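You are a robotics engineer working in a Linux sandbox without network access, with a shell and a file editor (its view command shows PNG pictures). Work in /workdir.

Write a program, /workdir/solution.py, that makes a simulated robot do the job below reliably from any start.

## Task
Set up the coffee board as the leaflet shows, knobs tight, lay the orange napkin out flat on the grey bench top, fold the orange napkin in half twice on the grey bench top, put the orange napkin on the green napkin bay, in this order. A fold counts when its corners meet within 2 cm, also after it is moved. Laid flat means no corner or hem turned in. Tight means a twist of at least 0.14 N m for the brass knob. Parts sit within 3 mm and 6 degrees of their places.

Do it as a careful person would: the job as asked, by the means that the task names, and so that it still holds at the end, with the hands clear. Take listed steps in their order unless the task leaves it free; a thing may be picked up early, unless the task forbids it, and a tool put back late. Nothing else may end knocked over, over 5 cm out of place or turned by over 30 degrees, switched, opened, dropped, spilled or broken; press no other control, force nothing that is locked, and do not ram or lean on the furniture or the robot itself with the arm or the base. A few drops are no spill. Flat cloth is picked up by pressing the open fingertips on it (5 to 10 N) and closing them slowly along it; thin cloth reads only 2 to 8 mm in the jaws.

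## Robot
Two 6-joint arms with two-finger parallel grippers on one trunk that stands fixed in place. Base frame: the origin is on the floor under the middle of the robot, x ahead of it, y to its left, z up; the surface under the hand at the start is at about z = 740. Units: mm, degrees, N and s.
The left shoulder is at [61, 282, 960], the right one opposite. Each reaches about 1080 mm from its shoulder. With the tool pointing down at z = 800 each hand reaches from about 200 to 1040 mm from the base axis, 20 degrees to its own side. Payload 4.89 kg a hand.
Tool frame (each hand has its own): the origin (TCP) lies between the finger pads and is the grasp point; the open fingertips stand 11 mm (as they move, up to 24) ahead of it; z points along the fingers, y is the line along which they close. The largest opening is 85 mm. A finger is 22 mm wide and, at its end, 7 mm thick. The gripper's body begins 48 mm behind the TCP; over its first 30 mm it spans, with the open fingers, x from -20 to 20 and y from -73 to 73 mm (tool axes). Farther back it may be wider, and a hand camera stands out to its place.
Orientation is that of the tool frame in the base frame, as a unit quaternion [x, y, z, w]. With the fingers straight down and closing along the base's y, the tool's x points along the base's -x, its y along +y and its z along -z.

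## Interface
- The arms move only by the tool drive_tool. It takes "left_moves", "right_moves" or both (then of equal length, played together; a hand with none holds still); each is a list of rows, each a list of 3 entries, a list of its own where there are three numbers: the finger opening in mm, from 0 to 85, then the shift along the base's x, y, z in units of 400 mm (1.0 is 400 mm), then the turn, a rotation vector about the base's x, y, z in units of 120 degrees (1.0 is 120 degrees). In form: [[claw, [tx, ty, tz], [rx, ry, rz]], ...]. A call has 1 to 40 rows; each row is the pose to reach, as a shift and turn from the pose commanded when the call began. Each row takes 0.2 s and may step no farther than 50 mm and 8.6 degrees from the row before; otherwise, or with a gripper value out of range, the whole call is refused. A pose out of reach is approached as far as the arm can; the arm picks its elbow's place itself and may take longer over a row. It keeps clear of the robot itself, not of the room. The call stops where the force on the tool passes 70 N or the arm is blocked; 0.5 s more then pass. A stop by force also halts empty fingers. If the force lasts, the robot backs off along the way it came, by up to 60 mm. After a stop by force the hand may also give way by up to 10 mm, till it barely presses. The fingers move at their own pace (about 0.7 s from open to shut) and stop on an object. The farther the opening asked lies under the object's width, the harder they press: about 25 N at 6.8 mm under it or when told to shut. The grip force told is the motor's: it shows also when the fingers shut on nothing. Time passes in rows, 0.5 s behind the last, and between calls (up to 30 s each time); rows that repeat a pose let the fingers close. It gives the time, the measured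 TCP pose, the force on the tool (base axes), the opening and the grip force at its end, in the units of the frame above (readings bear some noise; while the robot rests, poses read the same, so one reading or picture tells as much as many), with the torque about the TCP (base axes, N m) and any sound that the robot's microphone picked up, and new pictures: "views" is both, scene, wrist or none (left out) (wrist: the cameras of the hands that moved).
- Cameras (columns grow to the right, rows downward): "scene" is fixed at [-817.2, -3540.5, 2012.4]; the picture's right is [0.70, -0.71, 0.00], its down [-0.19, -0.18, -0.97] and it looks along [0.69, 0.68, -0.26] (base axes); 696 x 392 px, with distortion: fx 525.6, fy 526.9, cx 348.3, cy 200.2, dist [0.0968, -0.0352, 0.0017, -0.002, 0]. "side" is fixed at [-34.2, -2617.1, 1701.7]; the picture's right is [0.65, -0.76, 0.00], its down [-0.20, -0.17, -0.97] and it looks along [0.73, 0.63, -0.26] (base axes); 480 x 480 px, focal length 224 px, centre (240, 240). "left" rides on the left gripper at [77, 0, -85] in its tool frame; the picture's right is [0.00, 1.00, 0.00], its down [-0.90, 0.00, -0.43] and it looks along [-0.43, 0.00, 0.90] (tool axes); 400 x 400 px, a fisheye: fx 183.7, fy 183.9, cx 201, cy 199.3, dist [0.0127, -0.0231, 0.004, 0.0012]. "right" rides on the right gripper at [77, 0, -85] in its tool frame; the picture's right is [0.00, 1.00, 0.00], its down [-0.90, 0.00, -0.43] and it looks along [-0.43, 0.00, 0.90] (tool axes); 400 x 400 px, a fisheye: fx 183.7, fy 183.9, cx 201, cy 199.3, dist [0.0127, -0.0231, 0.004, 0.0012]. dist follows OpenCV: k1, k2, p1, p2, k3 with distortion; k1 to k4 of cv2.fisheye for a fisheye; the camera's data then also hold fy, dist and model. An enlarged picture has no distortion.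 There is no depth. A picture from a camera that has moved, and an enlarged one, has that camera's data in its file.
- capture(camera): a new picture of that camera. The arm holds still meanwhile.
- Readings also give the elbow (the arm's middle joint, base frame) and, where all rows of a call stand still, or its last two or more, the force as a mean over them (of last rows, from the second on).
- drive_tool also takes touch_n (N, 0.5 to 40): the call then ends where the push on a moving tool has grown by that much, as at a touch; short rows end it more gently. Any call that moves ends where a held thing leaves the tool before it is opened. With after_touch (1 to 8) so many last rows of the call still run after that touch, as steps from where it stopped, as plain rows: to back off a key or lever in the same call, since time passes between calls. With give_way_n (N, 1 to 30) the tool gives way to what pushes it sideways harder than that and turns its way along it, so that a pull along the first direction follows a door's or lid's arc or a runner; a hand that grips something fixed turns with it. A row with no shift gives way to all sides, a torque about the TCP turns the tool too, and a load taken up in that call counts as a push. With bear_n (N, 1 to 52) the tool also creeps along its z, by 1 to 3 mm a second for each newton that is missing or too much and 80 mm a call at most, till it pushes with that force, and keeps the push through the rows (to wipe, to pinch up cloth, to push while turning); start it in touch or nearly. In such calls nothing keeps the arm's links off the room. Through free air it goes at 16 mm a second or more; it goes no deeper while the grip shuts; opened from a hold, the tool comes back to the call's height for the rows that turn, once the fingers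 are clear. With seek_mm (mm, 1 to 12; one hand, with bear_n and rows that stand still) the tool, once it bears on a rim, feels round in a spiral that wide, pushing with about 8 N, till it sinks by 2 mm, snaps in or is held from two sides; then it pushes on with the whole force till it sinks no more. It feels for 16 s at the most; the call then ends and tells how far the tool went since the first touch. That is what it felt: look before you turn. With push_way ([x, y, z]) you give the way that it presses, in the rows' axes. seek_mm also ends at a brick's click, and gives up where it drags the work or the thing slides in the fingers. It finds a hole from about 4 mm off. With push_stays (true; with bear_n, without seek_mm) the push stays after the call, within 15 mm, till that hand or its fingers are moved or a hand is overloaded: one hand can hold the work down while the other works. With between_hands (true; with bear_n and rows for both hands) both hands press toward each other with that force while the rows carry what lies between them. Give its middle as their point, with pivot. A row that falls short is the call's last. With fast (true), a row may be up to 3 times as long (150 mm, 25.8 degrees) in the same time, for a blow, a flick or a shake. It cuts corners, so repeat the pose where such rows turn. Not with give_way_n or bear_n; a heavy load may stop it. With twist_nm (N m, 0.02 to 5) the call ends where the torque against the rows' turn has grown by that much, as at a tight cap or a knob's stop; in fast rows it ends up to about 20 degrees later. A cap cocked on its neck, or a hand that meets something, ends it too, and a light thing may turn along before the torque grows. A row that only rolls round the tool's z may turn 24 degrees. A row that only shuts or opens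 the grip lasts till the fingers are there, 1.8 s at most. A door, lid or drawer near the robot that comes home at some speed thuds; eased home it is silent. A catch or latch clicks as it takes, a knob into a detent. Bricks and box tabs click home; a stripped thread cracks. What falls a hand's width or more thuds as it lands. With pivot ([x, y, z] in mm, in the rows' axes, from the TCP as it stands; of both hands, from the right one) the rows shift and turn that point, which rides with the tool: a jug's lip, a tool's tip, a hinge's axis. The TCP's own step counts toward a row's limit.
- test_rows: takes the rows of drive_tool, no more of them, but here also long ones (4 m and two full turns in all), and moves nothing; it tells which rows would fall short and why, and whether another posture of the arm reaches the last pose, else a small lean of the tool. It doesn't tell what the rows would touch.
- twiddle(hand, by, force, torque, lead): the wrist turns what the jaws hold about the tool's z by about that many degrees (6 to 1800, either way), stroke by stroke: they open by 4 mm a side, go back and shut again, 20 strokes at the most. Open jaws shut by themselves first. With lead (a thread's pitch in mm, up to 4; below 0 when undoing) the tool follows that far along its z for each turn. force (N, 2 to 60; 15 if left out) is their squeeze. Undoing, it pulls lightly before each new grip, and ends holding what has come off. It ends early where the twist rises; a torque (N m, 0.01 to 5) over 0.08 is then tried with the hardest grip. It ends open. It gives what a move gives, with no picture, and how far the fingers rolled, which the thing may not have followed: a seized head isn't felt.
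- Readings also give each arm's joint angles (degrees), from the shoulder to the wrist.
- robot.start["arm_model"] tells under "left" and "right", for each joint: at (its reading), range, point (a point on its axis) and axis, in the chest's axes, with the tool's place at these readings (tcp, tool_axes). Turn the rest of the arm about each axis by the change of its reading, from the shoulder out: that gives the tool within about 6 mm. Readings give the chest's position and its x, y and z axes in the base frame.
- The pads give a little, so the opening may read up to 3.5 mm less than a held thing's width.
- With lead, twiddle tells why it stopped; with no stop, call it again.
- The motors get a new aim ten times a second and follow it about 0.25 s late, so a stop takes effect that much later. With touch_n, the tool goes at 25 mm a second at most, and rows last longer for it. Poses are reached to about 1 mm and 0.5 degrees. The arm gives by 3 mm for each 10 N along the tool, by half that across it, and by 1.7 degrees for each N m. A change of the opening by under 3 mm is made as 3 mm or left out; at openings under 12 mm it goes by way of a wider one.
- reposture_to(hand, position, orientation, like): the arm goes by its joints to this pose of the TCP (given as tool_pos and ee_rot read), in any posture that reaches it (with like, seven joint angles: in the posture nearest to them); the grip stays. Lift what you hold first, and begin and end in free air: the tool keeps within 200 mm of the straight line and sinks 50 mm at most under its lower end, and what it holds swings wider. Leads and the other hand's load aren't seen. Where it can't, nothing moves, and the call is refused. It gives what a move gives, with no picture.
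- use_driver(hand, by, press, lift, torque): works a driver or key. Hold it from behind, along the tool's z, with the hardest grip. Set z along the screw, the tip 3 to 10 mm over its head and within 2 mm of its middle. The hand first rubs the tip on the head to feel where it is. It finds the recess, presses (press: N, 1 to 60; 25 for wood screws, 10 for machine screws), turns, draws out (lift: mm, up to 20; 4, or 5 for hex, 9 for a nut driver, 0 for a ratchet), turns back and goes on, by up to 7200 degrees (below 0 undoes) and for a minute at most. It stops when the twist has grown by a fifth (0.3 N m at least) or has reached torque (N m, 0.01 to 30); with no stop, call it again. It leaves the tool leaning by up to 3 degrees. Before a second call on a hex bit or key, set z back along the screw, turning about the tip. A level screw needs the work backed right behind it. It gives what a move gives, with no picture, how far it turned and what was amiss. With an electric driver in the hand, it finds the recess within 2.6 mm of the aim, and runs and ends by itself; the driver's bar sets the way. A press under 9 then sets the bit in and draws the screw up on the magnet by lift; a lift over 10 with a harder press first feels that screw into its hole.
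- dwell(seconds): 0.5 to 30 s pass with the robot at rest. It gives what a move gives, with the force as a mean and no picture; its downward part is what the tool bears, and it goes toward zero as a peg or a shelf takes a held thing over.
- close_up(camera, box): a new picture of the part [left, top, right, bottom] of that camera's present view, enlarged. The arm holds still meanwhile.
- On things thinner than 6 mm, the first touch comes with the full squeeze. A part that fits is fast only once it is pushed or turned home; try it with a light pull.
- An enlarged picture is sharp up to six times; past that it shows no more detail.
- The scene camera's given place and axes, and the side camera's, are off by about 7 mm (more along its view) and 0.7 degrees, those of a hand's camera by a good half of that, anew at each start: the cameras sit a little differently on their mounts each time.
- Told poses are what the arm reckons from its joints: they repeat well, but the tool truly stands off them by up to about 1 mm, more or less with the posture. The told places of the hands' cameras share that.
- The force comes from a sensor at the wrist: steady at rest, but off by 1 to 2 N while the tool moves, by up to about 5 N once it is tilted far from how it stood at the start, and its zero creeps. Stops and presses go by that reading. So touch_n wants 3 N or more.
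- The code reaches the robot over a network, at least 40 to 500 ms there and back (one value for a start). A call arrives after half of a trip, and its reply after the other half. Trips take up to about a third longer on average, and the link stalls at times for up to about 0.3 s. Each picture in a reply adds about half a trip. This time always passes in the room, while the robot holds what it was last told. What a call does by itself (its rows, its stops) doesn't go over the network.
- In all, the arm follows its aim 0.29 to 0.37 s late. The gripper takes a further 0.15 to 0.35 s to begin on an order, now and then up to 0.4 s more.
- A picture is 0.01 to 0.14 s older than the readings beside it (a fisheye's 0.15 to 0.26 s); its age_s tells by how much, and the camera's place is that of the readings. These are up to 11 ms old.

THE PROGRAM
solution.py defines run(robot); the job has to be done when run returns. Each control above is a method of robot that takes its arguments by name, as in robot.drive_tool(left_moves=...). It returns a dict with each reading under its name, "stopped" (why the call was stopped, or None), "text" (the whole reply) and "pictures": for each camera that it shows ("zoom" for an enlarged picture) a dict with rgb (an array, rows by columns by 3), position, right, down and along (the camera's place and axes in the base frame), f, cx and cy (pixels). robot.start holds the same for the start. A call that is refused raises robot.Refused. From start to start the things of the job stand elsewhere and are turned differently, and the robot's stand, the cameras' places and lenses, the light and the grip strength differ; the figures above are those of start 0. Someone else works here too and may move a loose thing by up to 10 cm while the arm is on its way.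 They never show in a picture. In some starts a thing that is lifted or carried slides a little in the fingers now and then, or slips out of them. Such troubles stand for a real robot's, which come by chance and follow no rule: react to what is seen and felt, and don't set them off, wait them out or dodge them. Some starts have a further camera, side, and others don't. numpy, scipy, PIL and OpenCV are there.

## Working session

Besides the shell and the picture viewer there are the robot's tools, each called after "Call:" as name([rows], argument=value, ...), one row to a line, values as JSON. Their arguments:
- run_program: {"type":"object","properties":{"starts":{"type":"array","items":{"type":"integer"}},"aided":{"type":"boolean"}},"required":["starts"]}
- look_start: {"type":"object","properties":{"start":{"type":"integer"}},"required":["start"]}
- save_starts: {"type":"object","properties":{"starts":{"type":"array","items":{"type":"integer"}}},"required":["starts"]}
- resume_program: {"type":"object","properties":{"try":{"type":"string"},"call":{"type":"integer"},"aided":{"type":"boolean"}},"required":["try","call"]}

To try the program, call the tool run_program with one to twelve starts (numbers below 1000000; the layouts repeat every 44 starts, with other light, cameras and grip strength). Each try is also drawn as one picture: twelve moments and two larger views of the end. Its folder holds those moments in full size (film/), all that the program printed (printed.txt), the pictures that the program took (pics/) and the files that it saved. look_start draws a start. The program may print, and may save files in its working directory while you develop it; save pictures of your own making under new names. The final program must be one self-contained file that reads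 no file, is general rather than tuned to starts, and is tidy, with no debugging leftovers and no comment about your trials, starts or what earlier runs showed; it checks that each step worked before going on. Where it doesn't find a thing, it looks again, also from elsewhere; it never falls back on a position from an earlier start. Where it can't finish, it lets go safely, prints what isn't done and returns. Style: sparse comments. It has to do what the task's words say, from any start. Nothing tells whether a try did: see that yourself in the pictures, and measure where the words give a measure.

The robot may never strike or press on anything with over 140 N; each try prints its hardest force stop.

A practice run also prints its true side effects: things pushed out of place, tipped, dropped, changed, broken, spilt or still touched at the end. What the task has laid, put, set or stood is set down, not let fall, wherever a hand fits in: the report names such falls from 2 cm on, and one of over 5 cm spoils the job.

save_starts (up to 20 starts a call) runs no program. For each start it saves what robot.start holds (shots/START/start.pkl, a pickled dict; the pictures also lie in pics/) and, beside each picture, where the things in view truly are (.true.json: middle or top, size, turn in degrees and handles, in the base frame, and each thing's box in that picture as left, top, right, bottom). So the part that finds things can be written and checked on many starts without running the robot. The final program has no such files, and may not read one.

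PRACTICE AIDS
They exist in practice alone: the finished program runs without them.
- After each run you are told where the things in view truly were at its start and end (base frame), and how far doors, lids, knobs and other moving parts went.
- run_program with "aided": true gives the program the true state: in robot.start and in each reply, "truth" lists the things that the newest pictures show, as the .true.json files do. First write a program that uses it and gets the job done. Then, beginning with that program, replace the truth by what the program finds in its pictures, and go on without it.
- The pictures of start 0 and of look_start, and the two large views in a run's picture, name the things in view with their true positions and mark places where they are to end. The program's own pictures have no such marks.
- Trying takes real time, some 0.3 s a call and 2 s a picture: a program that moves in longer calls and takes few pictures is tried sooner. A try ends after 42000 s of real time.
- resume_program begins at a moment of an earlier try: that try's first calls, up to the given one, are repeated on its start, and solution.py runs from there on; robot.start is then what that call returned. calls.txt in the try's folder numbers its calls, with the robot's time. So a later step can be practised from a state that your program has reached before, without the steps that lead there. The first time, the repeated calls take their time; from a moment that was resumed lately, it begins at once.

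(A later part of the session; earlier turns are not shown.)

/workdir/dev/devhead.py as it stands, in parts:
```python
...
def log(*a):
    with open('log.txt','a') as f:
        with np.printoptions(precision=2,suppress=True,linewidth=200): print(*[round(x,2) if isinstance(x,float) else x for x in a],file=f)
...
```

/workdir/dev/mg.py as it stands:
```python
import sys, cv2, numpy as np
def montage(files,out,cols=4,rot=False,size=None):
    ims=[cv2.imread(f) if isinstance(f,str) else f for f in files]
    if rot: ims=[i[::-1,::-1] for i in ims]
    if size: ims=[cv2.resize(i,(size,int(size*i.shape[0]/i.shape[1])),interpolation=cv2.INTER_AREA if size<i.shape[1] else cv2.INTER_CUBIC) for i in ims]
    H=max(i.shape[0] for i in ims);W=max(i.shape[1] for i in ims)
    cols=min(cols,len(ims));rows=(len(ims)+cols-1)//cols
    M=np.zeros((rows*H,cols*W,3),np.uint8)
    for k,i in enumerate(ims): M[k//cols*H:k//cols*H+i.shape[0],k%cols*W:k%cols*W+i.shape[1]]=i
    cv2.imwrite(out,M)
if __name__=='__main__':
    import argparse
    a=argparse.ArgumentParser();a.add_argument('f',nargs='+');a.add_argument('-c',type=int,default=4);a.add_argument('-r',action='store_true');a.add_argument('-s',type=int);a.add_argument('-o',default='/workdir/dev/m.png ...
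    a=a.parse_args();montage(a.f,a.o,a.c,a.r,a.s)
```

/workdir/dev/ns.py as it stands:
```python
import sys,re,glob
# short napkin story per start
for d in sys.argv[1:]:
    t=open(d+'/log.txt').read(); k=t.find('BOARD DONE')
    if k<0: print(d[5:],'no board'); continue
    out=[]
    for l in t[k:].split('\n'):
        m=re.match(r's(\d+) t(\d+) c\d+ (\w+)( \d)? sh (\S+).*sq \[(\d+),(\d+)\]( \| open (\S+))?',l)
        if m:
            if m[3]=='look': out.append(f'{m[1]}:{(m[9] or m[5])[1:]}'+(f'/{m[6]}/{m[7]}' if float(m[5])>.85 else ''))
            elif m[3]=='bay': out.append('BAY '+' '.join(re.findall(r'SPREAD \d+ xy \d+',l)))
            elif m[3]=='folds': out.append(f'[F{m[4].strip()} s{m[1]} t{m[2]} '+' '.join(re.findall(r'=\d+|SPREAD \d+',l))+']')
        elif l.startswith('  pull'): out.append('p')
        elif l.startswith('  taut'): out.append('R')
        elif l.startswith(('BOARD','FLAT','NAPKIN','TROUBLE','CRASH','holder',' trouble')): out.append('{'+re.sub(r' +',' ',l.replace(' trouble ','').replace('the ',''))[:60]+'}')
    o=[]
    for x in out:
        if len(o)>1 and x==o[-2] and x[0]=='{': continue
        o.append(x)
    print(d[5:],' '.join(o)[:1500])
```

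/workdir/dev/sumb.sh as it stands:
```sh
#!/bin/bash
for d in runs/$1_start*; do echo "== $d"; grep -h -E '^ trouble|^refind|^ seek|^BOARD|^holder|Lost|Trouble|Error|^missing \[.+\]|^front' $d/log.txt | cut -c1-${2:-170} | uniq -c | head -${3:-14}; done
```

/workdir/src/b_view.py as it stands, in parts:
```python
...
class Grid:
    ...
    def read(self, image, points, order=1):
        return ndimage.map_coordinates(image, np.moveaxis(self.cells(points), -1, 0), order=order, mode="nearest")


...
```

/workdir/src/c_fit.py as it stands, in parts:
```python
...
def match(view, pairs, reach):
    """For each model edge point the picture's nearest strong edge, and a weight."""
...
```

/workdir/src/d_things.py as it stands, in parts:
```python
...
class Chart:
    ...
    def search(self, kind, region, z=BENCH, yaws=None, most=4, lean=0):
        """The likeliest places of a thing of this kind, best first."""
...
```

Call:
run_program(starts=[72,73,75,78,80,81,83,84,85,42,87,26], aided=true)

```text
start 72: the program ran to its end; ended at 1028 s after 353 calls; force stops 0; side effects: cof dripper broken; picture: runs/062_start72/film.png
truly, at the start (base frame, mm): coffee board middle [717.0, 329.0, 753.0], turned -89.0 degrees; stand bridge middle [742.0, 47.0, 745.0], turned -90.0 degrees; coffee dripper middle [500.0, 269.0, 771.0], turned -85.0 degrees; stand post middle [701.0, -101.0, 811.0], turned -85.0 degrees; stand post middle [706.0, -157.0, 811.0], turned -85.0 degrees; mesh filter middle [508.0, 368.0, 762.0], turned -87.0 degrees; enamel mug middle [507.0, 490.0, 770.0], turned -89.0 degrees; sugar pot middle [598.0, 584.0, 760.0], turned 23.0 degrees; milk pot middle [552.0, 145.0, 767.0], turned -64.0 degrees; small water glass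 middle [463.0, 63.0, 771.0], turned -132.0 degrees; sugar pot lid middle [509.0, 654.0, 752.0], turned 160.0 degrees; brass knob middle [873.0, -166.0, 748.0], turned -151.0 degrees; brass knob middle [756.0, -276.0, 748.0], turned -86.0 degrees; orange napkin middle [570.0, -62.0, 758.0], its own corners [[668.0, 21.0, 741.0], [655.0, -30.0, 742.0], [460.0, -106.0, 741.0], [473.0, -28.0, 741.0]], 28% lying open; grey bench top top [780.0, 150.0, 740.0], turned -90.0 degrees; green napkin bay top [716.0, 427.0, 748.0], turned -89.0 degrees
truly, at the end (base frame, mm): coffee board middle [718.0, 330.0, 753.0], turned -89.0 degrees; stand bridge middle [768.0, 238.0, 863.0], turned 91.0 degrees; coffee dripper middle [-6045.0, -3426.0, -59981.0], turned -162.0 degrees; stand post middle [766.0, 295.0, 813.0], turned -1.0 degrees; stand post middle [768.0, 180.0, 813.0], turned -92.0 degrees; mesh filter middle [508.0, 368.0, 762.0], turned -87.0 degrees; enamel mug middle [757.0, 238.0, 778.0], turned -88.0 degrees; sugar pot middle [598.0, 584.0, 760.0], turned 23.0 degrees; milk pot middle [552.0, 145.0, 767.0], turned -64.0 degrees; small water glass middle [463.0, 63.0, 771.0], turned -132.0 degrees; brass knob middle [766.0, 295.0, 876.0], turned 179.0 degrees; brass knob middle [768.0, 180.0, 876.0], turned -31.0 degrees; orange napkin middle [570.0, -62.0, 758.0], its own corners [[668.0, 21.0, 741.0], [655.0, -30.0, 742.0], [460.0, -106.0, 741.0], [473.0, -28.0, 741.0]], 28% lying open; grey bench top top [780.0, 150.0, 740.0], turned -90.0 degrees; green napkin bay top [716.0, 428.0, 748.0], turned -89.0 degrees
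Not done: setting up the coffee board; laying the napkin flat, folding it and putting it on its bay (the dripper is not to be found on the bench).

start 73: the program ran to its end; ended at 1391 s after 533 calls; force stops 0; side effects: none; picture: runs/062_start73/film.png
truly, at the start (base frame, mm): coffee board middle [702.0, 349.0, 753.0], turned -89.0 degrees; stand bridge middle [741.0, -9.0, 745.0], turned -87.0 degrees; coffee dripper middle [535.0, 274.0, 771.0], turned -93.0 degrees; stand post middle [865.0, -134.0, 811.0], turned -120.0 degrees; stand post middle [837.0, -183.0, 811.0], turned -120.0 degrees; mesh filter middle [539.0, 372.0, 762.0], turned -83.0 degrees; enamel mug middle [465.0, 476.0, 770.0], turned -17.0 degrees; sugar pot middle [655.0, 628.0, 760.0], turned -67.0 degrees; milk pot middle [510.0, 138.0, 767.0], turned -172.0 degrees; small water glass middle [589.0, 104.0, 771.0], turned 97.0 degrees; sugar pot lid middle [576.0, 647.0, 752.0], turned 43.0 degrees; brass knob middle [669.0, -205.0, 748.0], turned 49.0 degrees; brass knob middle [952.0, 13.0, 748.0], turned 174.0 degrees; orange napkin middle [576.0, -95.0, 757.0], its own corners [[661.0, 1.0, 741.0], [658.0, -54.0, 741.0], [486.0, -174.0, 741.0], [561.0, -94.0, 763.0]], 30% lying open; grey bench top top [780.0, 150.0, 740.0], turned -90.0 degrees; green napkin bay top [701.0, 447.0, 748.0], turned -89.0 degrees
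truly, at the end (base frame, mm): coffee board middle [701.0, 351.0, 753.0], turned -89.0 degrees; stand bridge middle [750.0, 260.0, 863.0], turned -89.0 degrees; coffee dripper middle [751.0, 259.0, 887.0], turned -166.0 degrees; stand post middle [750.0, 317.0, 813.0], turned -91.0 degrees; stand post middle [751.0, 202.0, 813.0], turned -92.0 degrees; mesh filter middle [750.0, 258.0, 898.0], turned -67.0 degrees; enamel mug middle [740.0, 260.0, 778.0], turned -90.0 degrees; sugar pot middle [643.0, 319.0, 768.0], turned -96.0 degrees; milk pot middle [644.0, 254.0, 775.0], turned -112.0 degrees; small water glass middle [645.0, 193.0, 779.0], turned 169.0 degrees; sugar pot lid middle [643.0, 319.0, 793.0], turned -30.0 degrees; brass knob middle [750.0, 317.0, 876.0], turned 34.0 degrees; brass knob middle [751.0, 202.0, 876.0], turned 136.0 degrees; orange napkin middle [706.0, 450.0, 753.0], its own corners [[649.0, 520.0, 753.0], [654.0, 523.0, 749.0], [641.0, 513.0, 755.0], [640.0, 507.0, 762.0]], 27% lying open; grey bench top top [780.0, 150.0, 740.0], turned -90.0 degrees; green napkin bay top [700.0, 449.0, 748.0], turned -89.0 degrees

start 75: the program ran to its end; ended at 1684 s after 626 calls; force stops 0; side effects: none; picture: runs/062_start75/film.png
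truly, at the start (base frame, mm): coffee board middle [695.0, 392.0, 753.0], turned -92.0 degrees; stand bridge middle [764.0, 85.0, 745.0], turned -80.0 degrees; coffee dripper middle [500.0, 316.0, 771.0], turned -9.0 degrees; stand post middle [881.0, 72.0, 811.0], turned -75.0 degrees; stand post middle [896.0, 18.0, 811.0], turned -75.0 degrees; mesh filter middle [520.0, 425.0, 762.0], turned -90.0 degrees; enamel mug middle [486.0, 519.0, 770.0], turned -96.0 degrees; sugar pot middle [451.0, 639.0, 760.0], turned 113.0 degrees; milk pot middle [467.0, 220.0, 767.0], turned -78.0 degrees; small water glass middle [541.0, 123.0, 771.0], turned -169.0 degrees; sugar pot lid middle [575.0, 737.0, 752.0], turned -42.0 degrees; brass knob middle [757.0, -144.0, 748.0], turned -88.0 degrees; brass knob middle [969.0, 18.0, 748.0], turned 94.0 degrees; orange napkin middle [611.0, -23.0, 753.0], its own corners [[698.0, 76.0, 741.0], [699.0, 11.0, 741.0], [503.0, -94.0, 741.0], [579.0, -13.0, 762.0]], 31% lying open; grey bench top top [780.0, 200.0, 740.0], turned -90.0 degrees; green napkin bay top [698.0, 490.0, 748.0], turned -92.0 degrees
truly, at the end (base frame, mm): coffee board middle [695.0, 392.0, 753.0], turned -92.0 degrees; stand bridge middle [740.0, 297.0, 863.0], turned 88.0 degrees; coffee dripper middle [740.0, 298.0, 887.0], turned -51.0 degrees; stand post middle [742.0, 356.0, 813.0], turned -4.0 degrees; stand post middle [738.0, 241.0, 813.0], turned -94.0 degrees; mesh filter middle [739.0, 298.0, 898.0], turned -3.0 degrees; enamel mug middle [729.0, 299.0, 778.0], turned -90.0 degrees; sugar pot middle [636.0, 363.0, 768.0], turned 66.0 degrees; milk pot middle [633.0, 299.0, 775.0], turned -34.0 degrees; small water glass middle [631.0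, 236.0, 779.0], turned -110.0 degrees; sugar pot lid middle [636.0, 363.0, 793.0], turned -118.0 degrees; brass knob middle [742.0, 356.0, 876.0], turned -116.0 degrees; brass knob middle [738.0, 241.0, 876.0], turned -150.0 degrees; orange napkin middle [695.0, 492.0, 753.0], its own corners [[656.0, 562.0, 749.0], [633.0, 554.0, 749.0], [636.0, 554.0, 750.0], [647.0, 559.0, 749.0]], 24% lying open; grey bench top top [780.0, 200.0, 740.0], turned -90.0 degrees; green napkin bay top [698.0, 490.0, 748.0], turned -92.0 degrees

start 78: the program ran to its end; ended at 2464 s after 924 calls; force stops 0; side effects: none; picture: runs/062_start78/film.png
truly, at the start (base frame, mm): coffee board middle [690.0, 350.0, 753.0], turned -92.0 degrees; stand bridge middle [756.0, 14.0, 745.0], turned -64.0 degrees; coffee dripper middle [512.0, 205.0, 771.0], turned -98.0 degrees; stand post middle [903.0, -43.0, 811.0], turned -116.0 degrees; stand post middle [878.0, -94.0, 811.0], turned -116.0 degrees; mesh filter middle [501.0, 375.0, 762.0], turned -28.0 degrees; enamel mug middle [710.0, 672.0, 770.0], turned 129.0 degrees; sugar pot middle [487.0, 485.0, 760.0], turned 163.0 degrees; milk pot middle [619.0, 108.0, 767.0], turned -13.0 degrees; small water glass middle [499.0, 104.0, 771.0], turned -134.0 degrees; sugar pot lid middle [542.0, 728.0, 752.0], turned 93.0 degrees; brass knob middle [875.0, -194.0, 748.0], turned 154.0 degrees; brass knob middle [755.0, -241.0, 748.0], turned 88.0 degrees; orange napkin middle [602.0, -32.0, 752.0], its own corners [[685.0, 72.0, 741.0], [678.0, -5.0, 741.0], [496.0, -99.0, 748.0], [587.0, -19.0, 765.0]], 29% lying open; grey bench top top [780.0, 150.0, 740.0], turned -90.0 degrees; green napkin bay top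 [694.0, 448.0, 748.0], turned -92.0 degrees
truly, at the end (base frame, mm): coffee board middle [690.0, 351.0, 753.0], turned -92.0 degrees; stand bridge middle [735.0, 256.0, 863.0], turned 88.0 degrees; coffee dripper middle [735.0, 257.0, 887.0], turned -145.0 degrees; stand post middle [736.0, 314.0, 813.0], turned -93.0 degrees; stand post middle [732.0, 199.0, 813.0], turned -94.0 degrees; mesh filter middle [735.0, 256.0, 898.0], turned 29.0 degrees; enamel mug middle [723.0, 257.0, 778.0], turned -92.0 degrees; sugar pot middle [631.0, 322.0, 768.0], turned 117.0 degrees; milk pot middle [627.0, 258.0, 775.0], turned -15.0 degrees; small water glass middle [625.0, 195.0, 779.0], turned -61.0 degrees; sugar pot lid middle [631.0, 322.0, 793.0], turned 16.0 degrees; brass knob middle [732.0, 199.0, 876.0], turned 147.0 degrees; brass knob middle [736.0, 314.0, 876.0], turned 32.0 degrees; orange napkin middle [588.0, -124.0, 742.0], its own corners [[456.0, -52.0, 741.0], [726.0, -64.0, 748.0], [722.0, -63.0, 749.0], [465.0, -60.0, 758.0]], 50% lying open; grey bench top top [780.0, 150.0, 740.0], turned -90.0 degrees; green napkin bay top [693.0, 449.0, 748.0], turned -92.0 degrees

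start 80: the program ran to its end; ended at 1639 s after 608 calls; force stops 0; side effects: none; picture: runs/062_start80/film.png
truly, at the start (base frame, mm): coffee board middle [763.0, 410.0, 753.0], turned -89.0 degrees; stand bridge middle [807.0, 79.0, 745.0], turned 78.0 degrees; coffee dripper middle [521.0, 276.0, 771.0], turned 72.0 degrees; stand post middle [730.0, -39.0, 811.0], turned -88.0 degrees; stand post middle [732.0, -95.0, 811.0], turned -88.0 degrees; mesh filter middle [562.0, 378.0, 762.0], turned -93.0 degrees; enamel mug middle [595.0, 523.0, 770.0], turned -80.0 degrees; sugar pot middle [567.0, 747.0, 760.0], turned -131.0 degrees; milk pot middle [523.0, 107.0, 767.0], turned -158.0 degrees; small water glass middle [621.0, 248.0, 771.0], turned -99.0 degrees; sugar pot lid middle [522.0, 667.0, 752.0], turned -23.0 degrees; brass knob middle [605.0, -137.0, 748.0], turned -154.0 degrees; brass knob middle [723.0, -238.0, 748.0], turned 74.0 degrees; orange napkin middle [640.0, 12.0, 754.0], its own corners [[731.0, 116.0, 743.0], [729.0, 46.0, 741.0], [527.0, -45.0, 750.0], [628.0, 31.0, 783.0]], 31% lying open; grey bench top top [830.0, 200.0, 740.0], turned -90.0 degrees; green napkin bay top [762.0, 508.0, 748.0], turned -89.0 degrees
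truly, at the end (base frame, mm): coffee board middle [763.0, 410.0, 753.0], turned -89.0 degrees; stand bridge middle [812.0, 318.0, 863.0], turned -89.0 degrees; coffee dripper middle [812.0, 318.0, 887.0], turned 43.0 degrees; stand post middle [812.0, 376.0, 813.0], turned -2.0 degrees; stand post middle [813.0, 261.0, 813.0], turned -92.0 degrees; mesh filter middle [812.0, 319.0, 898.0], turned -138.0 degrees; enamel mug middle [802.0, 319.0, 778.0], turned -90.0 degrees; sugar pot middle [706.0, 377.0, 768.0], turned 154.0 degrees; milk pot middle [705.0, 313.0, 775.0], turned -82.0 degrees; small water glass middle [707.0, 251.0, 779.0], turned -53.0 degrees; sugar pot lid middle [706.0, 377.0, 793.0], turned -98.0 degrees; brass knob middle [813.0, 261.0, 876.0], turned -114.0 degrees; brass knob middle [812.0, 376.0, 876.0], turned -8.0 degrees; orange napkin middle [767.0, 506.0, 751.0], its own corners [[711.0, 577.0, 749.0], [699.0, 570.0, 751.0], [699.0, 565.0, 760.0], [706.0, 574.0, 749.0]], 27% lying open; grey bench top top [830.0, 200.0, 740.0], turned -90.0 degrees; green napkin bay top [762.0, 508.0, 748.0], turned -89.0 degrees

start 81: the program ran to its end; ended at 1695 s after 640 calls; force stops 0; side effects: none; picture: runs/062_start81/film.png
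truly, at the start (base frame, mm): coffee board middle [750.0, 401.0, 753.0], turned -87.0 degrees; stand bridge middle [844.0, 113.0, 745.0], turned -94.0 degrees; coffee dripper middle [559.0, 375.0, 771.0], turned -83.0 degrees; stand post middle [840.0, -1.0, 811.0], turned -104.0 degrees; stand post middle [827.0, -56.0, 811.0], turned -104.0 degrees; mesh filter middle [556.0, 491.0, 762.0], turned -102.0 degrees; enamel mug middle [540.0, 610.0, 770.0], turned -97.0 degrees; sugar pot middle [586.0, 778.0, 760.0], turned 126.0 degrees; milk pot middle [585.0, 253.0, 767.0], turned 35.0 degrees; small water glass middle [531.0, 154.0, 771.0], turned -169.0 degrees; sugar pot lid middle [513.0, 694.0, 752.0], turned -26.0 degrees; brass knob middle [1020.0, -30.0, 748.0], turned 45.0 degrees; brass knob middle [631.0, -95.0, 748.0], turned -108.0 degrees; orange napkin middle [592.0, 22.0, 755.0], its own corners [[701.0, 96.0, 741.0], [691.0, 30.0, 741.0], [493.0, -2.0, 741.0], [573.0, 29.0, 759.0]], 29% lying open; grey bench top top [830.0, 250.0, 740.0], turned -90.0 degrees; green napkin bay top [745.0, 499.0, 748.0], turned -87.0 degrees
truly, at the end (base frame, mm): coffee board middle [750.0, 401.0, 753.0], turned -87.0 degrees; stand bridge middle [803.0, 311.0, 863.0], turned 93.0 degrees; coffee dripper middle [804.0, 311.0, 887.0], turned -19.0 degrees; stand post middle [800.0, 368.0, 813.0], turned -179.0 degrees; stand post middle [806.0, 254.0, 813.0], turned -89.0 degrees; mesh filter middle [804.0, 311.0, 898.0], turned -100.0 degrees; enamel mug middle [793.0, 311.0, 778.0], turned -88.0 degrees; sugar pot middle [694.0, 367.0, 768.0], turned 69.0 degrees; milk pot middle [697.0, 302.0, 775.0], turned 68.0 degrees; small water glass middle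 [700.0, 240.0, 779.0], turned -47.0 degrees; sugar pot lid middle [694.0, 367.0, 793.0], turned -99.0 degrees; brass knob middle [800.0, 368.0, 876.0], turned -65.0 degrees; brass knob middle [806.0, 254.0, 876.0], turned -123.0 degrees; orange napkin middle [738.0, 502.0, 752.0], its own corners [[692.0, 568.0, 755.0], [680.0, 562.0, 753.0], [682.0, 560.0, 757.0], [693.0, 572.0, 749.0]], 24% lying open; grey bench top top [830.0, 250.0, 740.0], turned -90.0 degrees; green napkin bay top [745.0, 499.0, 748.0], turned -87.0 degrees

start 83: the program ran to its end; ended at 417 s after 164 calls; force stops 0; side effects: none; picture: runs/062_start83/film.png
truly, at the start (base frame, mm): coffee board middle [708.0, 427.0, 753.0], turned -90.0 degrees; stand bridge middle [797.0, 20.0, 745.0], turned -108.0 degrees; coffee dripper middle [535.0, 325.0, 771.0], turned 72.0 degrees; stand post middle [672.0, -66.0, 811.0], turned -105.0 degrees; stand post middle [658.0, -120.0, 811.0], turned -105.0 degrees; mesh filter middle [500.0, 431.0, 762.0], turned -11.0 degrees; enamel mug middle [514.0, 543.0, 770.0], turned -96.0 degrees; sugar pot middle [643.0, 696.0, 760.0], turned 5.0 degrees; milk pot middle [526.0, 189.0, 767.0], turned 5.0 degrees; small water glass middle [632.0, 156.0, 771.0], turned -40.0 degrees; sugar pot lid middle [563.0, 781.0, 752.0], turned -101.0 degrees; brass knob middle [749.0, -138.0, 748.0], turned 28.0 degrees; brass knob middle [859.0, -236.0, 748.0], turned -63.0 degrees; orange napkin middle [620.0, 7.0, 756.0], its own corners [[715.0, 91.0, 743.0], [711.0, 36.0, 744.0], [529.0, -48.0, 741.0], [516.0, 67.0, 741.0]], 34% lying open; grey bench top top [780.0, 200.0, 740.0], turned -90.0 degrees; green napkin bay top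 [709.0, 525.0, 748.0], turned -90.0 degrees
truly, at the end (base frame, mm): coffee board middle [708.0, 427.0, 753.0], turned -90.0 degrees; stand bridge middle [797.0, 20.0, 745.0], turned -108.0 degrees; coffee dripper middle [535.0, 325.0, 771.0], turned 72.0 degrees; stand post middle [707.0, 371.0, 763.0], turned 89.0 degrees; stand post middle [658.0, -120.0, 811.0], turned -105.0 degrees; mesh filter middle [500.0, 431.0, 762.0], turned -11.0 degrees; enamel mug middle [514.0, 543.0, 770.0], turned -96.0 degrees; sugar pot middle [643.0, 696.0, 760.0], turned 5.0 degrees; milk pot middle [526.0, 189.0, 767.0], turned 5.0 degrees; small water glass middle [632.0, 156.0, 771.0], turned -40.0 degrees; sugar pot lid middle [563.0, 781.0, 752.0], turned -101.0 degrees; brass knob middle [749.0, -138.0, 748.0], turned 28.0 degrees; brass knob middle [859.0, -236.0, 748.0], turned -63.0 degrees; orange napkin middle [620.0, 7.0, 756.0], its own corners [[715.0, 91.0, 743.0], [711.0, 36.0, 744.0], [529.0, -48.0, 741.0], [516.0, 67.0, 741.0]], 34% lying open; grey bench top top [780.0, 200.0, 740.0], turned -90.0 degrees; green napkin bay top [709.0, 525.0, 748.0], turned -90.0 degrees
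Not done: setting up the coffee board; laying the napkin flat, folding it and putting it on its bay (neither hand can get at the post).

start 84: the program ran to its end; ended at 1546 s after 661 calls; force stops 0; side effects: none; picture: runs/062_start84/film.png
truly, at the start (base frame, mm): coffee board middle [720.0, 391.0, 753.0], turned -91.0 degrees; stand bridge middle [749.0, 81.0, 745.0], turned -104.0 degrees; coffee dripper middle [551.0, 312.0, 771.0], turned -99.0 degrees; stand post middle [725.0, -79.0, 811.0], turned -65.0 degrees; stand post middle [748.0, -129.0, 811.0], turned -65.0 degrees; mesh filter middle [555.0, 469.0, 762.0], turned -167.0 degrees; enamel mug middle [527.0, 582.0, 770.0], turned 103.0 degrees; sugar pot middle [458.0, 485.0, 760.0], turned 164.0 degrees; milk pot middle [476.0, 217.0, 767.0], turned -118.0 degrees; small water glass middle [563.0, 133.0, 771.0], turned 12.0 degrees; sugar pot lid middle [602.0, 710.0, 752.0], turned -28.0 degrees; brass knob middle [832.0, -249.0, 748.0], turned -159.0 degrees; brass knob middle [873.0, -71.0, 748.0], turned 15.0 degrees; orange napkin middle [573.0, 10.0, 756.0], its own corners [[678.0, 100.0, 741.0], [666.0, 16.0, 741.0], [508.0, 2.0, 741.0], [558.0, 19.0, 765.0]], 29% lying open; grey bench top top [780.0, 200.0, 740.0], turned -90.0 degrees; green napkin bay top [722.0, 489.0, 748.0], turned -91.0 degrees
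truly, at the end (base frame, mm): coffee board middle [720.0, 390.0, 753.0], turned -91.0 degrees; stand bridge middle [767.0, 298.0, 863.0], turned -91.0 degrees; coffee dripper middle [767.0, 298.0, 887.0], turned -114.0 degrees; stand post middle [768.0, 355.0, 813.0], turned -3.0 degrees; stand post middle [766.0, 240.0, 813.0], turned -93.0 degrees; mesh filter middle [766.0, 297.0, 898.0], turned -151.0 degrees; enamel mug middle [756.0, 298.0, 778.0], turned -90.0 degrees; sugar pot middle [662.0, 360.0, 768.0], turned 118.0 degrees; milk pot middle [660.0, 295.0, 775.0], turned -73.0 degrees; small water glass middle [659.0, 233.0, 779.0], turned 101.0 degrees; sugar pot lid middle [662.0, 361.0, 793.0], turned -104.0 degrees; brass knob middle [766.0, 240.0, 876.0], turned -125.0 degrees; brass knob middle [768.0, 355.0, 876.0], turned -75.0 degrees; orange napkin middle [722.0, 488.0, 753.0], its own corners [[669.0, 561.0, 752.0], [668.0, 557.0, 753.0], [662.0, 557.0, 749.0], [672.0, 561.0, 752.0]], 25% lying open; grey bench top top [780.0, 200.0, 740.0], turned -90.0 degrees; green napkin bay top [722.0, 488.0, 748.0], turned -91.0 degrees

start 85: the program ran to its end; ended at 1620 s after 689 calls; force stops 0; side effects: none; picture: runs/062_start85/film.png
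truly, at the start (base frame, mm): coffee board middle [704.0, 417.0, 753.0], turned -95.0 degrees; stand bridge middle [927.0, 9.0, 745.0], turned 135.0 degrees; coffee dripper middle [521.0, 376.0, 771.0], turned -92.0 degrees; stand post middle [726.0, 54.0, 811.0], turned -83.0 degrees; stand post middle [733.0, -2.0, 811.0], turned -83.0 degrees; mesh filter middle [510.0, 502.0, 762.0], turned 93.0 degrees; enamel mug middle [497.0, 612.0, 770.0], turned -91.0 degrees; sugar pot middle [627.0, 770.0, 760.0], turned -141.0 degrees; milk pot middle [534.0, 194.0, 767.0], turned -28.0 degrees; small water glass middle [521.0, 287.0, 771.0], turned 77.0 degrees; sugar pot lid middle [503.0, 770.0, 752.0], turned 102.0 degrees; brass knob middle [746.0, -114.0, 748.0], turned 136.0 degrees; brass knob middle [798.0, -8.0, 748.0], turned -112.0 degrees; orange napkin middle [602.0, 67.0, 756.0], its own corners [[685.0, 170.0, 741.0], [694.0, 106.0, 741.0], [497.0, -4.0, 749.0], [581.0, 95.0, 773.0]], 31% lying open; grey bench top top [780.0, 250.0, 740.0], turned -90.0 degrees; green napkin bay top [712.0, 515.0, 748.0], turned -95.0 degrees
truly, at the end (base frame, mm): coffee board middle [704.0, 416.0, 753.0], turned -95.0 degrees; stand bridge middle [744.0, 319.0, 863.0], turned -95.0 degrees; coffee dripper middle [744.0, 320.0, 887.0], turned -37.0 degrees; stand post middle [749.0, 377.0, 813.0], turned -7.0 degrees; stand post middle [740.0, 263.0, 813.0], turned -97.0 degrees; mesh filter middle [745.0, 321.0, 898.0], turned 73.0 degrees; enamel mug middle [734.0, 321.0, 778.0], turned -94.0 degrees; sugar pot middle [644.0, 390.0, 768.0], turned 170.0 degrees; milk pot middle [638.0, 325.0, 775.0], turned 56.0 degrees; small water glass middle [633.0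, 263.0, 779.0], turned 132.0 degrees; sugar pot lid middle [644.0, 389.0, 793.0], turned 22.0 degrees; brass knob middle [740.0, 263.0, 876.0], turned 127.0 degrees; brass knob middle [749.0, 377.0, 876.0], turned 85.0 degrees; orange napkin middle [708.0, 514.0, 751.0], its own corners [[647.0, 579.0, 749.0], [650.0, 582.0, 750.0], [641.0, 576.0, 749.0], [640.0, 573.0, 749.0]], 26% lying open; grey bench top top [780.0, 250.0, 740.0], turned -90.0 degrees; green napkin bay top [713.0, 514.0, 748.0], turned -95.0 degrees

start 42: the program ran to its end; ended at 1558 s after 590 calls; force stops 0; side effects: none; picture: runs/062_start42/film.png
truly, at the start (base frame, mm): coffee board middle [710.0, 339.0, 753.0], turned -89.0 degrees; stand bridge middle [742.0, 31.0, 745.0], turned 94.0 degrees; coffee dripper middle [537.0, 256.0, 771.0], turned 72.0 degrees; stand post middle [798.0, -81.0, 811.0], turned -89.0 degrees; stand post middle [799.0, -137.0, 811.0], turned -89.0 degrees; mesh filter middle [509.0, 381.0, 762.0], turned 17.0 degrees; enamel mug middle [532.0, 485.0, 770.0], turned 178.0 degrees; sugar pot middle [658.0, 623.0, 760.0], turned 19.0 degrees; milk pot middle [480.0, 126.0, 767.0], turned 156.0 degrees; small water glass middle [484.0, 49.0, 771.0], turned -39.0 degrees; sugar pot lid middle [527.0, 630.0, 752.0], turned -121.0 degrees; brass knob middle [789.0, -333.0, 748.0], turned -14.0 degrees; brass knob middle [962.0, -114.0, 748.0], turned -143.0 degrees; orange napkin middle [577.0, -83.0, 757.0], its own corners [[645.0, 22.0, 741.0], [645.0, -37.0, 741.0], [484.0, -158.0, 754.0], [540.0, -94.0, 765.0]], 28% lying open; grey bench top top [780.0, 150.0, 740.0], turned -90.0 degrees; green napkin bay top [708.0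, 437.0, 748.0], turned -89.0 degrees
truly, at the end (base frame, mm): coffee board middle [710.0, 339.0, 753.0], turned -89.0 degrees; stand bridge middle [760.0, 248.0, 863.0], turned 92.0 degrees; coffee dripper middle [760.0, 247.0, 887.0], turned 104.0 degrees; stand post middle [759.0, 304.0, 813.0], turned 1.0 degrees; stand post middle [761.0, 190.0, 813.0], turned -90.0 degrees; mesh filter middle [760.0, 247.0, 898.0], turned 47.0 degrees; enamel mug middle [749.0, 246.0, 778.0], turned -89.0 degrees; sugar pot middle [652.0, 306.0, 768.0], turned -26.0 degrees; milk pot middle [654.0, 242.0, 775.0], turned -174.0 degrees; small water glass middle [655.0, 180.0, 779.0], turned 52.0 degrees; sugar pot lid middle [652.0, 306.0, 793.0], turned 166.0 degrees; brass knob middle [761.0, 190.0, 876.0], turned -6.0 degrees; brass knob middle [759.0, 304.0, 876.0], turned 85.0 degrees; orange napkin middle [703.0, 440.0, 751.0], its own corners [[642.0, 503.0, 752.0], [645.0, 507.0, 751.0], [646.0, 507.0, 750.0], [642.0, 507.0, 749.0]], 26% lying open; grey bench top top [780.0, 150.0, 740.0], turned -90.0 degrees; green napkin bay top [708.0, 437.0, 748.0], turned -89.0 degrees

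start 87: the program ran to its end; ended at 2479 s after 1001 calls; force stops 0; side effects: none; picture: runs/062_start87/film.png
truly, at the start (base frame, mm): coffee board middle [707.0, 360.0, 753.0], turned -85.0 degrees; stand bridge middle [779.0, 61.0, 745.0], turned -95.0 degrees; coffee dripper middle [524.0, 262.0, 771.0], turned -91.0 degrees; stand post middle [823.0, -126.0, 811.0], turned -59.0 degrees; stand post middle [851.0, -174.0, 811.0], turned -59.0 degrees; mesh filter middle [494.0, 374.0, 762.0], turned 41.0 degrees; enamel mug middle [504.0, 483.0, 770.0], turned -103.0 degrees; sugar pot middle [463.0, 659.0, 760.0], turned 1.0 degrees; milk pot middle [508.0, 134.0, 767.0], turned -17.0 degrees; small water glass middle [592.0, 99.0, 771.0], turned -123.0 degrees; sugar pot lid middle [588.0, 647.0, 752.0], turned 114.0 degrees; brass knob middle [679.0, -277.0, 748.0], turned -49.0 degrees; brass knob middle [647.0, -128.0, 748.0], turned 57.0 degrees; orange napkin middle [594.0, -70.0, 757.0], its own corners [[657.0, 36.0, 748.0], [684.0, -37.0, 742.0], [508.0, -145.0, 741.0], [535.0, -25.0, 754.0]], 31% lying open; grey bench top top [780.0, 150.0, 740.0], turned -90.0 degrees; green napkin bay top [699.0, 457.0, 748.0], turned -85.0 degrees
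truly, at the end (base frame, mm): coffee board middle [729.0, 353.0, 753.0], turned -79.0 degrees; stand bridge middle [794.0, 272.0, 863.0], turned 101.0 degrees; coffee dripper middle [794.0, 271.0, 887.0], turned -35.0 degrees; stand post middle [783.0, 327.0, 813.0], turned 10.0 degrees; stand post middle [805.0, 215.0, 813.0], turned -81.0 degrees; mesh filter middle [795.0, 271.0, 898.0], turned 71.0 degrees; enamel mug middle [783.0, 269.0, 778.0], turned -78.0 degrees; sugar pot middle [678.0, 311.0, 768.0], turned 47.0 degrees; milk pot middle [690.0, 247.0, 775.0], turned 54.0 degrees; small water glass middle [703.0, 187.0, 779.0], turned -4.0 degrees; sugar pot lid middle [678.0, 311.0, 793.0], turned 50.0 degrees; brass knob middle [783.0, 327.0, 876.0], turned -61.0 degrees; brass knob middle [805.0, 215.0, 876.0], turned 93.0 degrees; orange napkin middle [539.0, -71.0, 744.0], its own corners [[606.0, -12.0, 743.0], [597.0, 0.0, 751.0], [600.0, -1.0, 752.0], [605.0, -7.0, 741.0]], 27% lying open; grey bench top top [780.0, 150.0, 740.0], turned -90.0 degrees; green napkin bay top [711.0, 449.0, 748.0], turned -79.0 degrees

start 26: the program ran to its end; ended at 1615 s after 601 calls; force stops 0; side effects: none; picture: runs/062_start26/film.png
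truly, at the start (base frame, mm): coffee board middle [717.0, 333.0, 753.0], turned -92.0 degrees; stand bridge middle [765.0, 10.0, 745.0], turned -109.0 degrees; coffee dripper middle [542.0, 231.0, 771.0], turned 178.0 degrees; stand post middle [724.0, -137.0, 811.0], turned -91.0 degrees; stand post middle [724.0, -193.0, 811.0], turned -91.0 degrees; mesh filter middle [513.0, 358.0, 762.0], turned 104.0 degrees; enamel mug middle [487.0, 481.0, 770.0], turned -77.0 degrees; sugar pot middle [643.0, 611.0, 760.0], turned 114.0 degrees; milk pot middle [461.0, 62.0, 767.0], turned 94.0 degrees; small water glass middle [563.0, 100.0, 771.0], turned 107.0 degrees; sugar pot lid middle [465.0, 640.0, 752.0], turned 93.0 degrees; brass knob middle [567.0, -188.0, 748.0], turned -153.0 degrees; brass knob middle [943.0, -181.0, 748.0], turned 61.0 degrees; orange napkin middle [556.0, -26.0, 755.0], its own corners [[641.0, 70.0, 742.0], [638.0, -5.0, 741.0], [458.0, -118.0, 775.0], [521.0, -45.0, 754.0]], 30% lying open; grey bench top top [780.0, 150.0, 740.0], turned -90.0 degrees; green napkin bay top [721.0, 431.0, 748.0], turned -92.0 degrees
truly, at the end (base frame, mm): coffee board middle [717.0, 334.0, 753.0], turned -92.0 degrees; stand bridge middle [762.0, 240.0, 863.0], turned -92.0 degrees; coffee dripper middle [762.0, 240.0, 887.0], turned 176.0 degrees; stand post middle [763.0, 297.0, 813.0], turned 175.0 degrees; stand post middle [759.0, 182.0, 813.0], turned -95.0 degrees; mesh filter middle [761.0, 240.0, 898.0], turned 163.0 degrees; enamel mug middle [751.0, 240.0, 778.0], turned -93.0 degrees; sugar pot middle [658.0, 305.0, 768.0], turned 66.0 degrees; milk pot middle [655.0, 240.0, 775.0], turned 167.0 degrees; small water glass middle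 [653.0, 178.0, 779.0], turned 74.0 degrees; sugar pot lid middle [658.0, 304.0, 793.0], turned 15.0 degrees; brass knob middle [759.0, 182.0, 876.0], turned -70.0 degrees; brass knob middle [763.0, 297.0, 876.0], turned 12.0 degrees; orange napkin middle [729.0, 427.0, 753.0], its own corners [[672.0, 497.0, 749.0], [672.0, 495.0, 751.0], [673.0, 500.0, 749.0], [684.0, 503.0, 750.0]], 26% lying open; grey bench top top [780.0, 150.0, 740.0], turned -90.0 degrees; green napkin bay top [721.0, 432.0, 748.0], turned -92.0 degrees
```

```bash
cd /workdir; rm -rf /tmp/src062; cp -r src /tmp/src062; dev/sumb.sh 062 150 8; python3 dev/ns.py runs/062_start{73,75,78,87} | cut -c1-1700
```

```text
== runs/062_start26
      1  trouble a move was stopped: stopped in row 11 (left hand): the held thing left the tool; the commanded pose is now the measured one 13.5 [712.5  77.4
      1 refind knob
      1 refind dripper
      1 BOARD DONE 1107.6 c396
      1  trouble a move was stopped: stopped in row 7 (right hand): the held thing left the tool; the commanded pose is now the measured one
      1 refind post holder
== runs/062_start42
      1 refind knob
      1 BOARD DONE 1179.8 c454
== runs/062_start72
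      1  trouble a move was stopped: stopped in row 3 (left hand): the held thing left the tool; the commanded pose is now the measured one 12.4 [770.6   1.2 
      1  trouble a move was stopped: stopped in row 4 (left hand): the held thing left the tool; the commanded pose is now the measured one 66.0 [527.3 265.7 
      1 refind dripper
      1 TROUBLE Lost('the dripper is not to be found on the bench')
== runs/062_start73
      1 refind glass
      1 BOARD DONE 878.1 c323
== runs/062_start75
      1 refind knob
      1  trouble a move was stopped: stopped in row 9 (left hand): the held thing left the tool; the commanded pose is now the measured one 13.5 [757.  110.5 
      1 refind knob
      1  trouble a move was stopped: stopped in row 3 (left hand): the held thing left the tool; the commanded pose is now the measured one 64.0 [500.1 316.5 
      1 BOARD DONE 1170.9 c437
      1  trouble the napkin slipped out of the fingers
== runs/062_start78
      1 BOARD DONE 962.4 c341
      1  trouble a move was stopped: stopped in row 3 (right hand): the held thing left the tool; the commanded pose is now the measured one
      1  trouble a move was stopped: stopped in row 4 (left hand): the held thing left the tool; the commanded pose is now the measured one
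      1  trouble a move was stopped: stopped in row 16 (right hand): the held thing left the tool; the commanded pose is now the measured one
== runs/062_start80
      1 refind knob
      1 BOARD DONE 1020.9 c366
== runs/062_start81
      1 BOARD DONE 1009.5 c371
== runs/062_start83
      1  trouble a move was stopped: stopped in row 13 (left hand): the held thing left the tool; the commanded pose is now the measured one 6.6 [755.9 391.7 
      1 refind post
      1 TROUBLE Lost('neither hand can get at the post')
== runs/062_start84
      1 BOARD DONE 970.8 c406
== runs/062_start85
      1  trouble a move was stopped: stopped in row 10 (left hand): the held thing left the tool; the commanded pose is now the measured one 14.0 [762.4 271.5
      1 refind knob
      1 BOARD DONE 1052.5 c434
      1  trouble a move was stopped: stopped in row 7 (right hand): the held thing left the tool; the commanded pose is now the measured one
      1 refind post holder
      1  trouble a move was stopped: stopped in row 3 (right hand): the held thing left the tool; the commanded pose is now the measured one
      1  trouble a move was stopped: stopped in row 5 (right hand): the held thing left the tool; the commanded pose is now the measured one
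      1 refind post holder
== runs/062_start87
      1  trouble a move was stopped: stopped in row 7 (left hand): the held thing left the tool; the commanded pose is now the measured one 37.2 [581.  451.3 
      1 refind sugar pot
      1 BOARD DONE 976.6 c388
062_start73 {BOARD DONE 878.1 c323} 1:.3 R 3:.44 R 5:.77 R 7:.84 p 8:.8 p 9:.83 10:.84/235/113 p 11:.84/233/104 p 12:.84 p 13:.85 14:.88/238/105 p 15:.91/241/105 16:.98/263/105 {FLAT 1146.1} [F0 s17 t1148 ] [F1 s20 t1223 =7 =9] [F2 s23 t1299 SPREAD 26] BAY SPREAD 26 xy 21 BAY SPREAD 25 xy 21 {NAPKIN DONE 1387.5}
062_start75 {BOARD DONE 1170.9 c437} 1:.31 {napkin slipped out of fingers} 3:.42 R 5:.45 7:.47 R 9:.49 11:.49 R 13:.89/225/102 p 14:.98/263/98 {FLAT 1421.2} [F0 s15 t1424 ] [F1 s18 t1505 =2 =7] [F2 s21 t1587 SPREAD 18] BAY SPREAD 23 xy 23 BAY SPREAD 24 xy 24 {NAPKIN DONE 1679.4}
062_start78 {BOARD DONE 962.4 c341} 1:.29 R 3:.62 R 5:.95/232/129 p 6:.94/247/120 7:.94/254/118 p 8:.96/260/104 9:.97/263/108 {FLAT 1138.3} [F0 s10 t1141 ] [F1 s13 t1219 =8 =19] [F2 s16 t1298 SPREAD 28] BAY SPREAD 38 xy 38 19:.31 {a move was stopped: stopped in row 3 (right hand): held thin} 21:.28 R 23:.43 R 25:.47 R 27:.47 R 29:.49 R 31:.91/231/106 p 32:.91/224/102 p 33:.89/228/101 34:.92/235/102 p 35:.92/237/100 p 36:.95/254/103 37:.99/255/105 p 38:.98/261/103 {FLAT 1758.3} [F0 s39 t1761 ] {a move was stopped: stopped in row 4 (left hand): held thing} [F0 s41 t1827 ] {a move was stopped: stopped in row 16 (right hand): held thi} [F0 s42 t1887 ] 43:.47 R 45:.52 47:.52 R 49:.47 R 51:.47 R 53:.45 R 55:.5 R 57:.91/230/137 p 58:.91/228/134 p 59:.91/241/138 60:.93/246/139 p 61:.93/241/138 p 62:.94/238/124 p 63:.94/242/130 64:.99/242/133 p 65:.93/250/145 66:.96/261/112 p 67:.95/255/114 68:.99/259/107 {FLAT 2353.8} [F0 s69 t2356 ] [F1 s72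 t2435 =21 =4] {CRASH capped}
062_start87 {BOARD DONE 976.6 c388} 1:.31 R 3:.43 R 5:.84 p 6:.86/217/118 p 7:.87/216/115 p 8:.85 9:.91/235/102 p 10:.9/242/100 p 11:.93/240/103 12:.99/262/102 {FLAT 1197.8} [F0 s13 t1200 ] [F1 s16 t1275 =9 =8] [F2 s19 t1350 SPREAD 16] BAY SPREAD 21 xy 18 22:.21 24:.24 26:.22 28:.25 30:.25 32:.26 R 34:.3 R 36:.43 R 38:.74 R 40:.87/237/124 p 41:.93/253/126 p 42:.94/252/124 p 43:.95/254/124 44:.98/258/121 p 45:.93/258/117 46:.97/260/118 p 47:.98/262/115 48:.0/261/118 p 49:.98/256/119 50:.99/256/118 p 51:.98/259/119 52:.0/262/118 p 53:.95/259/115 54:.99/261/117 R 56:.95/244/124 p 57:.66 R 59:.94/245/112 p 60:.89/249/114 61:.9/245/117 p 62:.94/251/110 p 63:.95/253/112 64:.96/254/115 p 65:.97/258/111 66:.98/248/127 p 67:.98/254/123 68:.99/257/120 {FLAT 2327.3} [F0 s69 t2329 ] [F1 s72 t2403 =13 =6] {CRASH capped}
```

```bash
cd /workdir && cat > dev/fs.py <<'EOF'
import sys,re,glob
for d in sys.argv[1:]:
    L=open(d+'/log.txt').read().split('\n'); out=[]; stage=None
    for l in L:
        m=re.match(r's\d+ t\d+ c(\d+) (folds \d|lined|bay) .*size (\S+)',l); tag=None
        if m: tag=m[2].replace('folds ','F').replace('lined','l')
        else:
            m2=re.match(r'   (scooped|placed|free|hanging|pressed) ',l)
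            if m2: tag=m2[1][:2]
        if tag in('F0','F1','F2'): stage=tag
        if not tag or tag in('fr','ha','pr') or (tag in('l','sc') and stage!='F1' and not (tag=='sc' and stage=='F2')) or tag=='l': continue
        p=re.search(r'PAIRS (\S+)=\d+ (\S+)=',l); s=re.search(r'SPREAD (\d+) xy \d+ (\[\[.*?\]\])',l)
        if p and tag!='pl': out.append(f'{tag} {p[1]}{p[2]}')
        elif s:
            C=eval(s[2])
            if tag=='pl' and stage=='F1': order=sorted(range(4),key=lambda k:C[k][2])
            try: C=[C[k] for k in order]
            except NameError: pass
            if tag=='bay' and out and out[-1].startswith('bay'): out.pop()
            if tag=='pl' and stage=='F2': continue
            out.append(f'{tag} {s[1]}:'+' '.join(f'{c[0]-C[0][0]},{c[1]-C[0][1]}'+(f',{c[2]-C[0][2]}' if abs(c[2]-C[0][2])>5 and tag!='pl' else '') for c in C[1:]))
    print(d[5:].replace('_start','/'),' | '.join(out))
EOF
python3 dev/fs.py runs/062_start{26,42,73,75,78,80,81,84,85,87} runs/059_start{22,23,24,25,27,30,38,48,77} | cut -c1-330
```

```text
062/26 F1 [-3,-1,3][-12,-3,10] | sc [2,-11,10][2,1,1] | pl 34:2,-11 -15,5 -10,3 | F2 21:5,-10 -4,6 -6,7 | sc 22:12,3 -5,-4,8 -7,-6,8 | bay 14:11,3 -1,-3 -1,-5
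062/42 F1 [-4,-4,18][-2,2,1] | sc [-2,-1,1][2,2,2] | pl 34:-2,-2 -12,3 -6,-1 | F2 9:-1,-1 -1,5 -2,8 | sc 11:2,1 -5,0 -9,-1 | bay 6:4,0 3,0 0,-4
062/73 F1 [0,-7,2][-7,-3,4] | sc [2,-7,4][-8,-2,0] | pl 34:2,-7 -18,8 -8,3 | F2 26:2,-6 -7,10 -11,13,10 | sc 26:3,4 -14,-8 -18,-10 | bay 25:5,3 -8,-7 -9,-13,9
062/75 F1 [1,2,1][-6,-4,1] | sc [-1,2,2][4,-6,1] | pl 34:6,-6 -12,3 -10,-1 | F2 18:5,-6 -3,10 -3,8 | sc 19:6,8 -12,2 -10,3 | bay 24:9,3 -14,-5 -11,-5
062/78 F1 [-3,5,6][-18,-2,4] | sc [4,-20,3][-4,-2,0] | pl 44:2,-20 -22,2 -20,2 | F2 28:1,-21 -14,1,10 -7,0 | sc 32:20,10,-18 -4,-8 0,-3 | bay 38:-14,-35 2,-13,9 0,-5 | F1 [-7,-11,17][2,3,1]
062/80 F1 [-1,-1,5][-2,-4,0] | sc [3,-2,0][2,1,1] | pl 35:-4,2 -17,6 -11,3 | F2 19:-5,2 -7,12 -9,12,11 | sc 21:-4,-7,-16 -14,-6 -14,-6 | bay 20:-5,-4 -12,-8 -12,-12,11
062/81 F1 [-1,2,0][0,3,7] | sc [-6,1,8][2,2,2] | pl 36:-5,0 -15,5 -9,0 | F2 16:-6,-1,8 -10,10,9 -8,8,10 | sc 16:3,-4,12 -9,-6,12 -7,-6,13 | bay 18:-1,-4,6 -13,-10 -11,-12,8
062/84 F1 [1,-1,1][-6,-3,8] | sc [2,-6,7][2,4,3] | pl 34:2,-7 -6,-6 -12,2 | F2 8:2,-6 -3,0 0,1 | sc 10:6,6 -4,2 -2,5 | bay 11:10,4 6,0 7,4
062/85 F1 [-4,-4,3][-4,-4,1] | sc [4,-3,1][-4,2,0] | pl 33:3,-4 -14,5 -5,3 | F2 14:3,-4 -1,6 -1,9 | sc 15:3,4 -8,0 -11,-1 | bay 13:4,2 -6,-4 -6,-6
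062/87 F1 [-1,-5,7][-4,-1,7] | sc [0,-2,7][-3,0,0] | pl 35:0,-2 -14,6 -7,2 | F2 16:1,-2 -2,2 -7,1,14 | sc 6:1,0 -4,-3 -2,-4 | bay 21:-1,-3 -7,-8 -7,-17,11 | F1 [0,-13,1][-5,-1,3] | sc [0,-6,4][9,3,2] | pl 38:0,-6 -22,6 -10,0
059/22 F1 [0,-1,1][3,6,0] | sc [4,-3,1][2,1,1] | pl 36:4,-3 -14,5 -6,2 | F2 5:5,-2 0,0 2,2 | sc 8:3,6 0,2 0,4,6 | bay 6:4,5 6,2 6,1
059/23 F1 [-1,1,1][-6,2,12] | sc [0,-1,1][-2,-3,12] | pl 34:0,-4 -14,6 -10,6 | F2 12:0,-6,10 0,3,10 0,3,11 | sc 10:8,3 0,3 0,2 | bay 16:15,0 9,0 9,-2
059/24 F1 [2,-3,9][3,1,0] | sc [-1,2,0][5,6,4] | pl 38:-1,2 -9,1 -17,10 | F2 22:-2,2 -4,14 -8,20 | sc 21:-2,-4 -12,-6,7 -18,-8 | bay 8:-4,0 -1,-2 -7,-2
059/25 F1 [-9,3,5][-1,5,1] | sc [-5,-1,2][-1,3,0] | pl 35:-5,-1 -15,-1 -13,1 | F2 13:-4,0 -1,-2 -8,3,10 | sc 8:-1,-2 2,1 -5,-3 | bay 15:4,-2 9,0 6,-6,12
059/27 F1 [-3,-8,17][-4,-2,0] | sc [2,-3,0][-3,2,1] | pl 35:-1,2 -15,4 -8,2 | F2 16:-1,4 -8,11 -6,12,9 | sc 16:-4,-4 -14,-7 -12,-5 | bay 19:-4,1 -10,-5,-9 -17,-5,7
059/30 F1 [-1,0,0][-4,-6,6] | sc [4,-2,5][0,2,1] | pl 25:4,-2 -10,7 -6,4 | F2 4:1,-2 2,2 1,0 | sc 6:3,2 0,4 1,2 | bay 9:8,1 5,-3 7,-2
059/38 F1 [10,-7,0][-4,-3,1] | sc [2,-3,1][7,9,6] | pl 38:2,-4 -4,-4 -14,8 | F2 9:2,-2 4,-7 1,1 | sc 10:2,4 6,6 -1,4 | bay 13:4,3 11,3,6 6,2
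059/48 F1 [-2,2,2][-2,-1,3] | sc [0,-1,2][-1,1,2] | pl 38:0,-2 -17,4 -18,7 | F2 25:0,-2 -5,20 -2,22
059/77 F1 [-7,0,11][-2,5,1] | sc [-5,-1,1][-3,3,2] | pl 39:-5,0 -19,8 -13,8 | F2 19:-4,1 -6,5 -12,14 | sc 20:-2,-6 -6,-7 -16,-12 | bay 16:0,-3 -1,-5 -10,-12
```

```bash
cd /workdir && fs=""; for s in 73 75 78 80 87; do d=runs/062_start$s; fs="$fs $(ls $d/s*_folds.png | head -3) $(ls $d/s*_bay.png | head -1)"; done; python3 dev/mg.py $fs -c 4 -s 250
```

```text
(no output)
```

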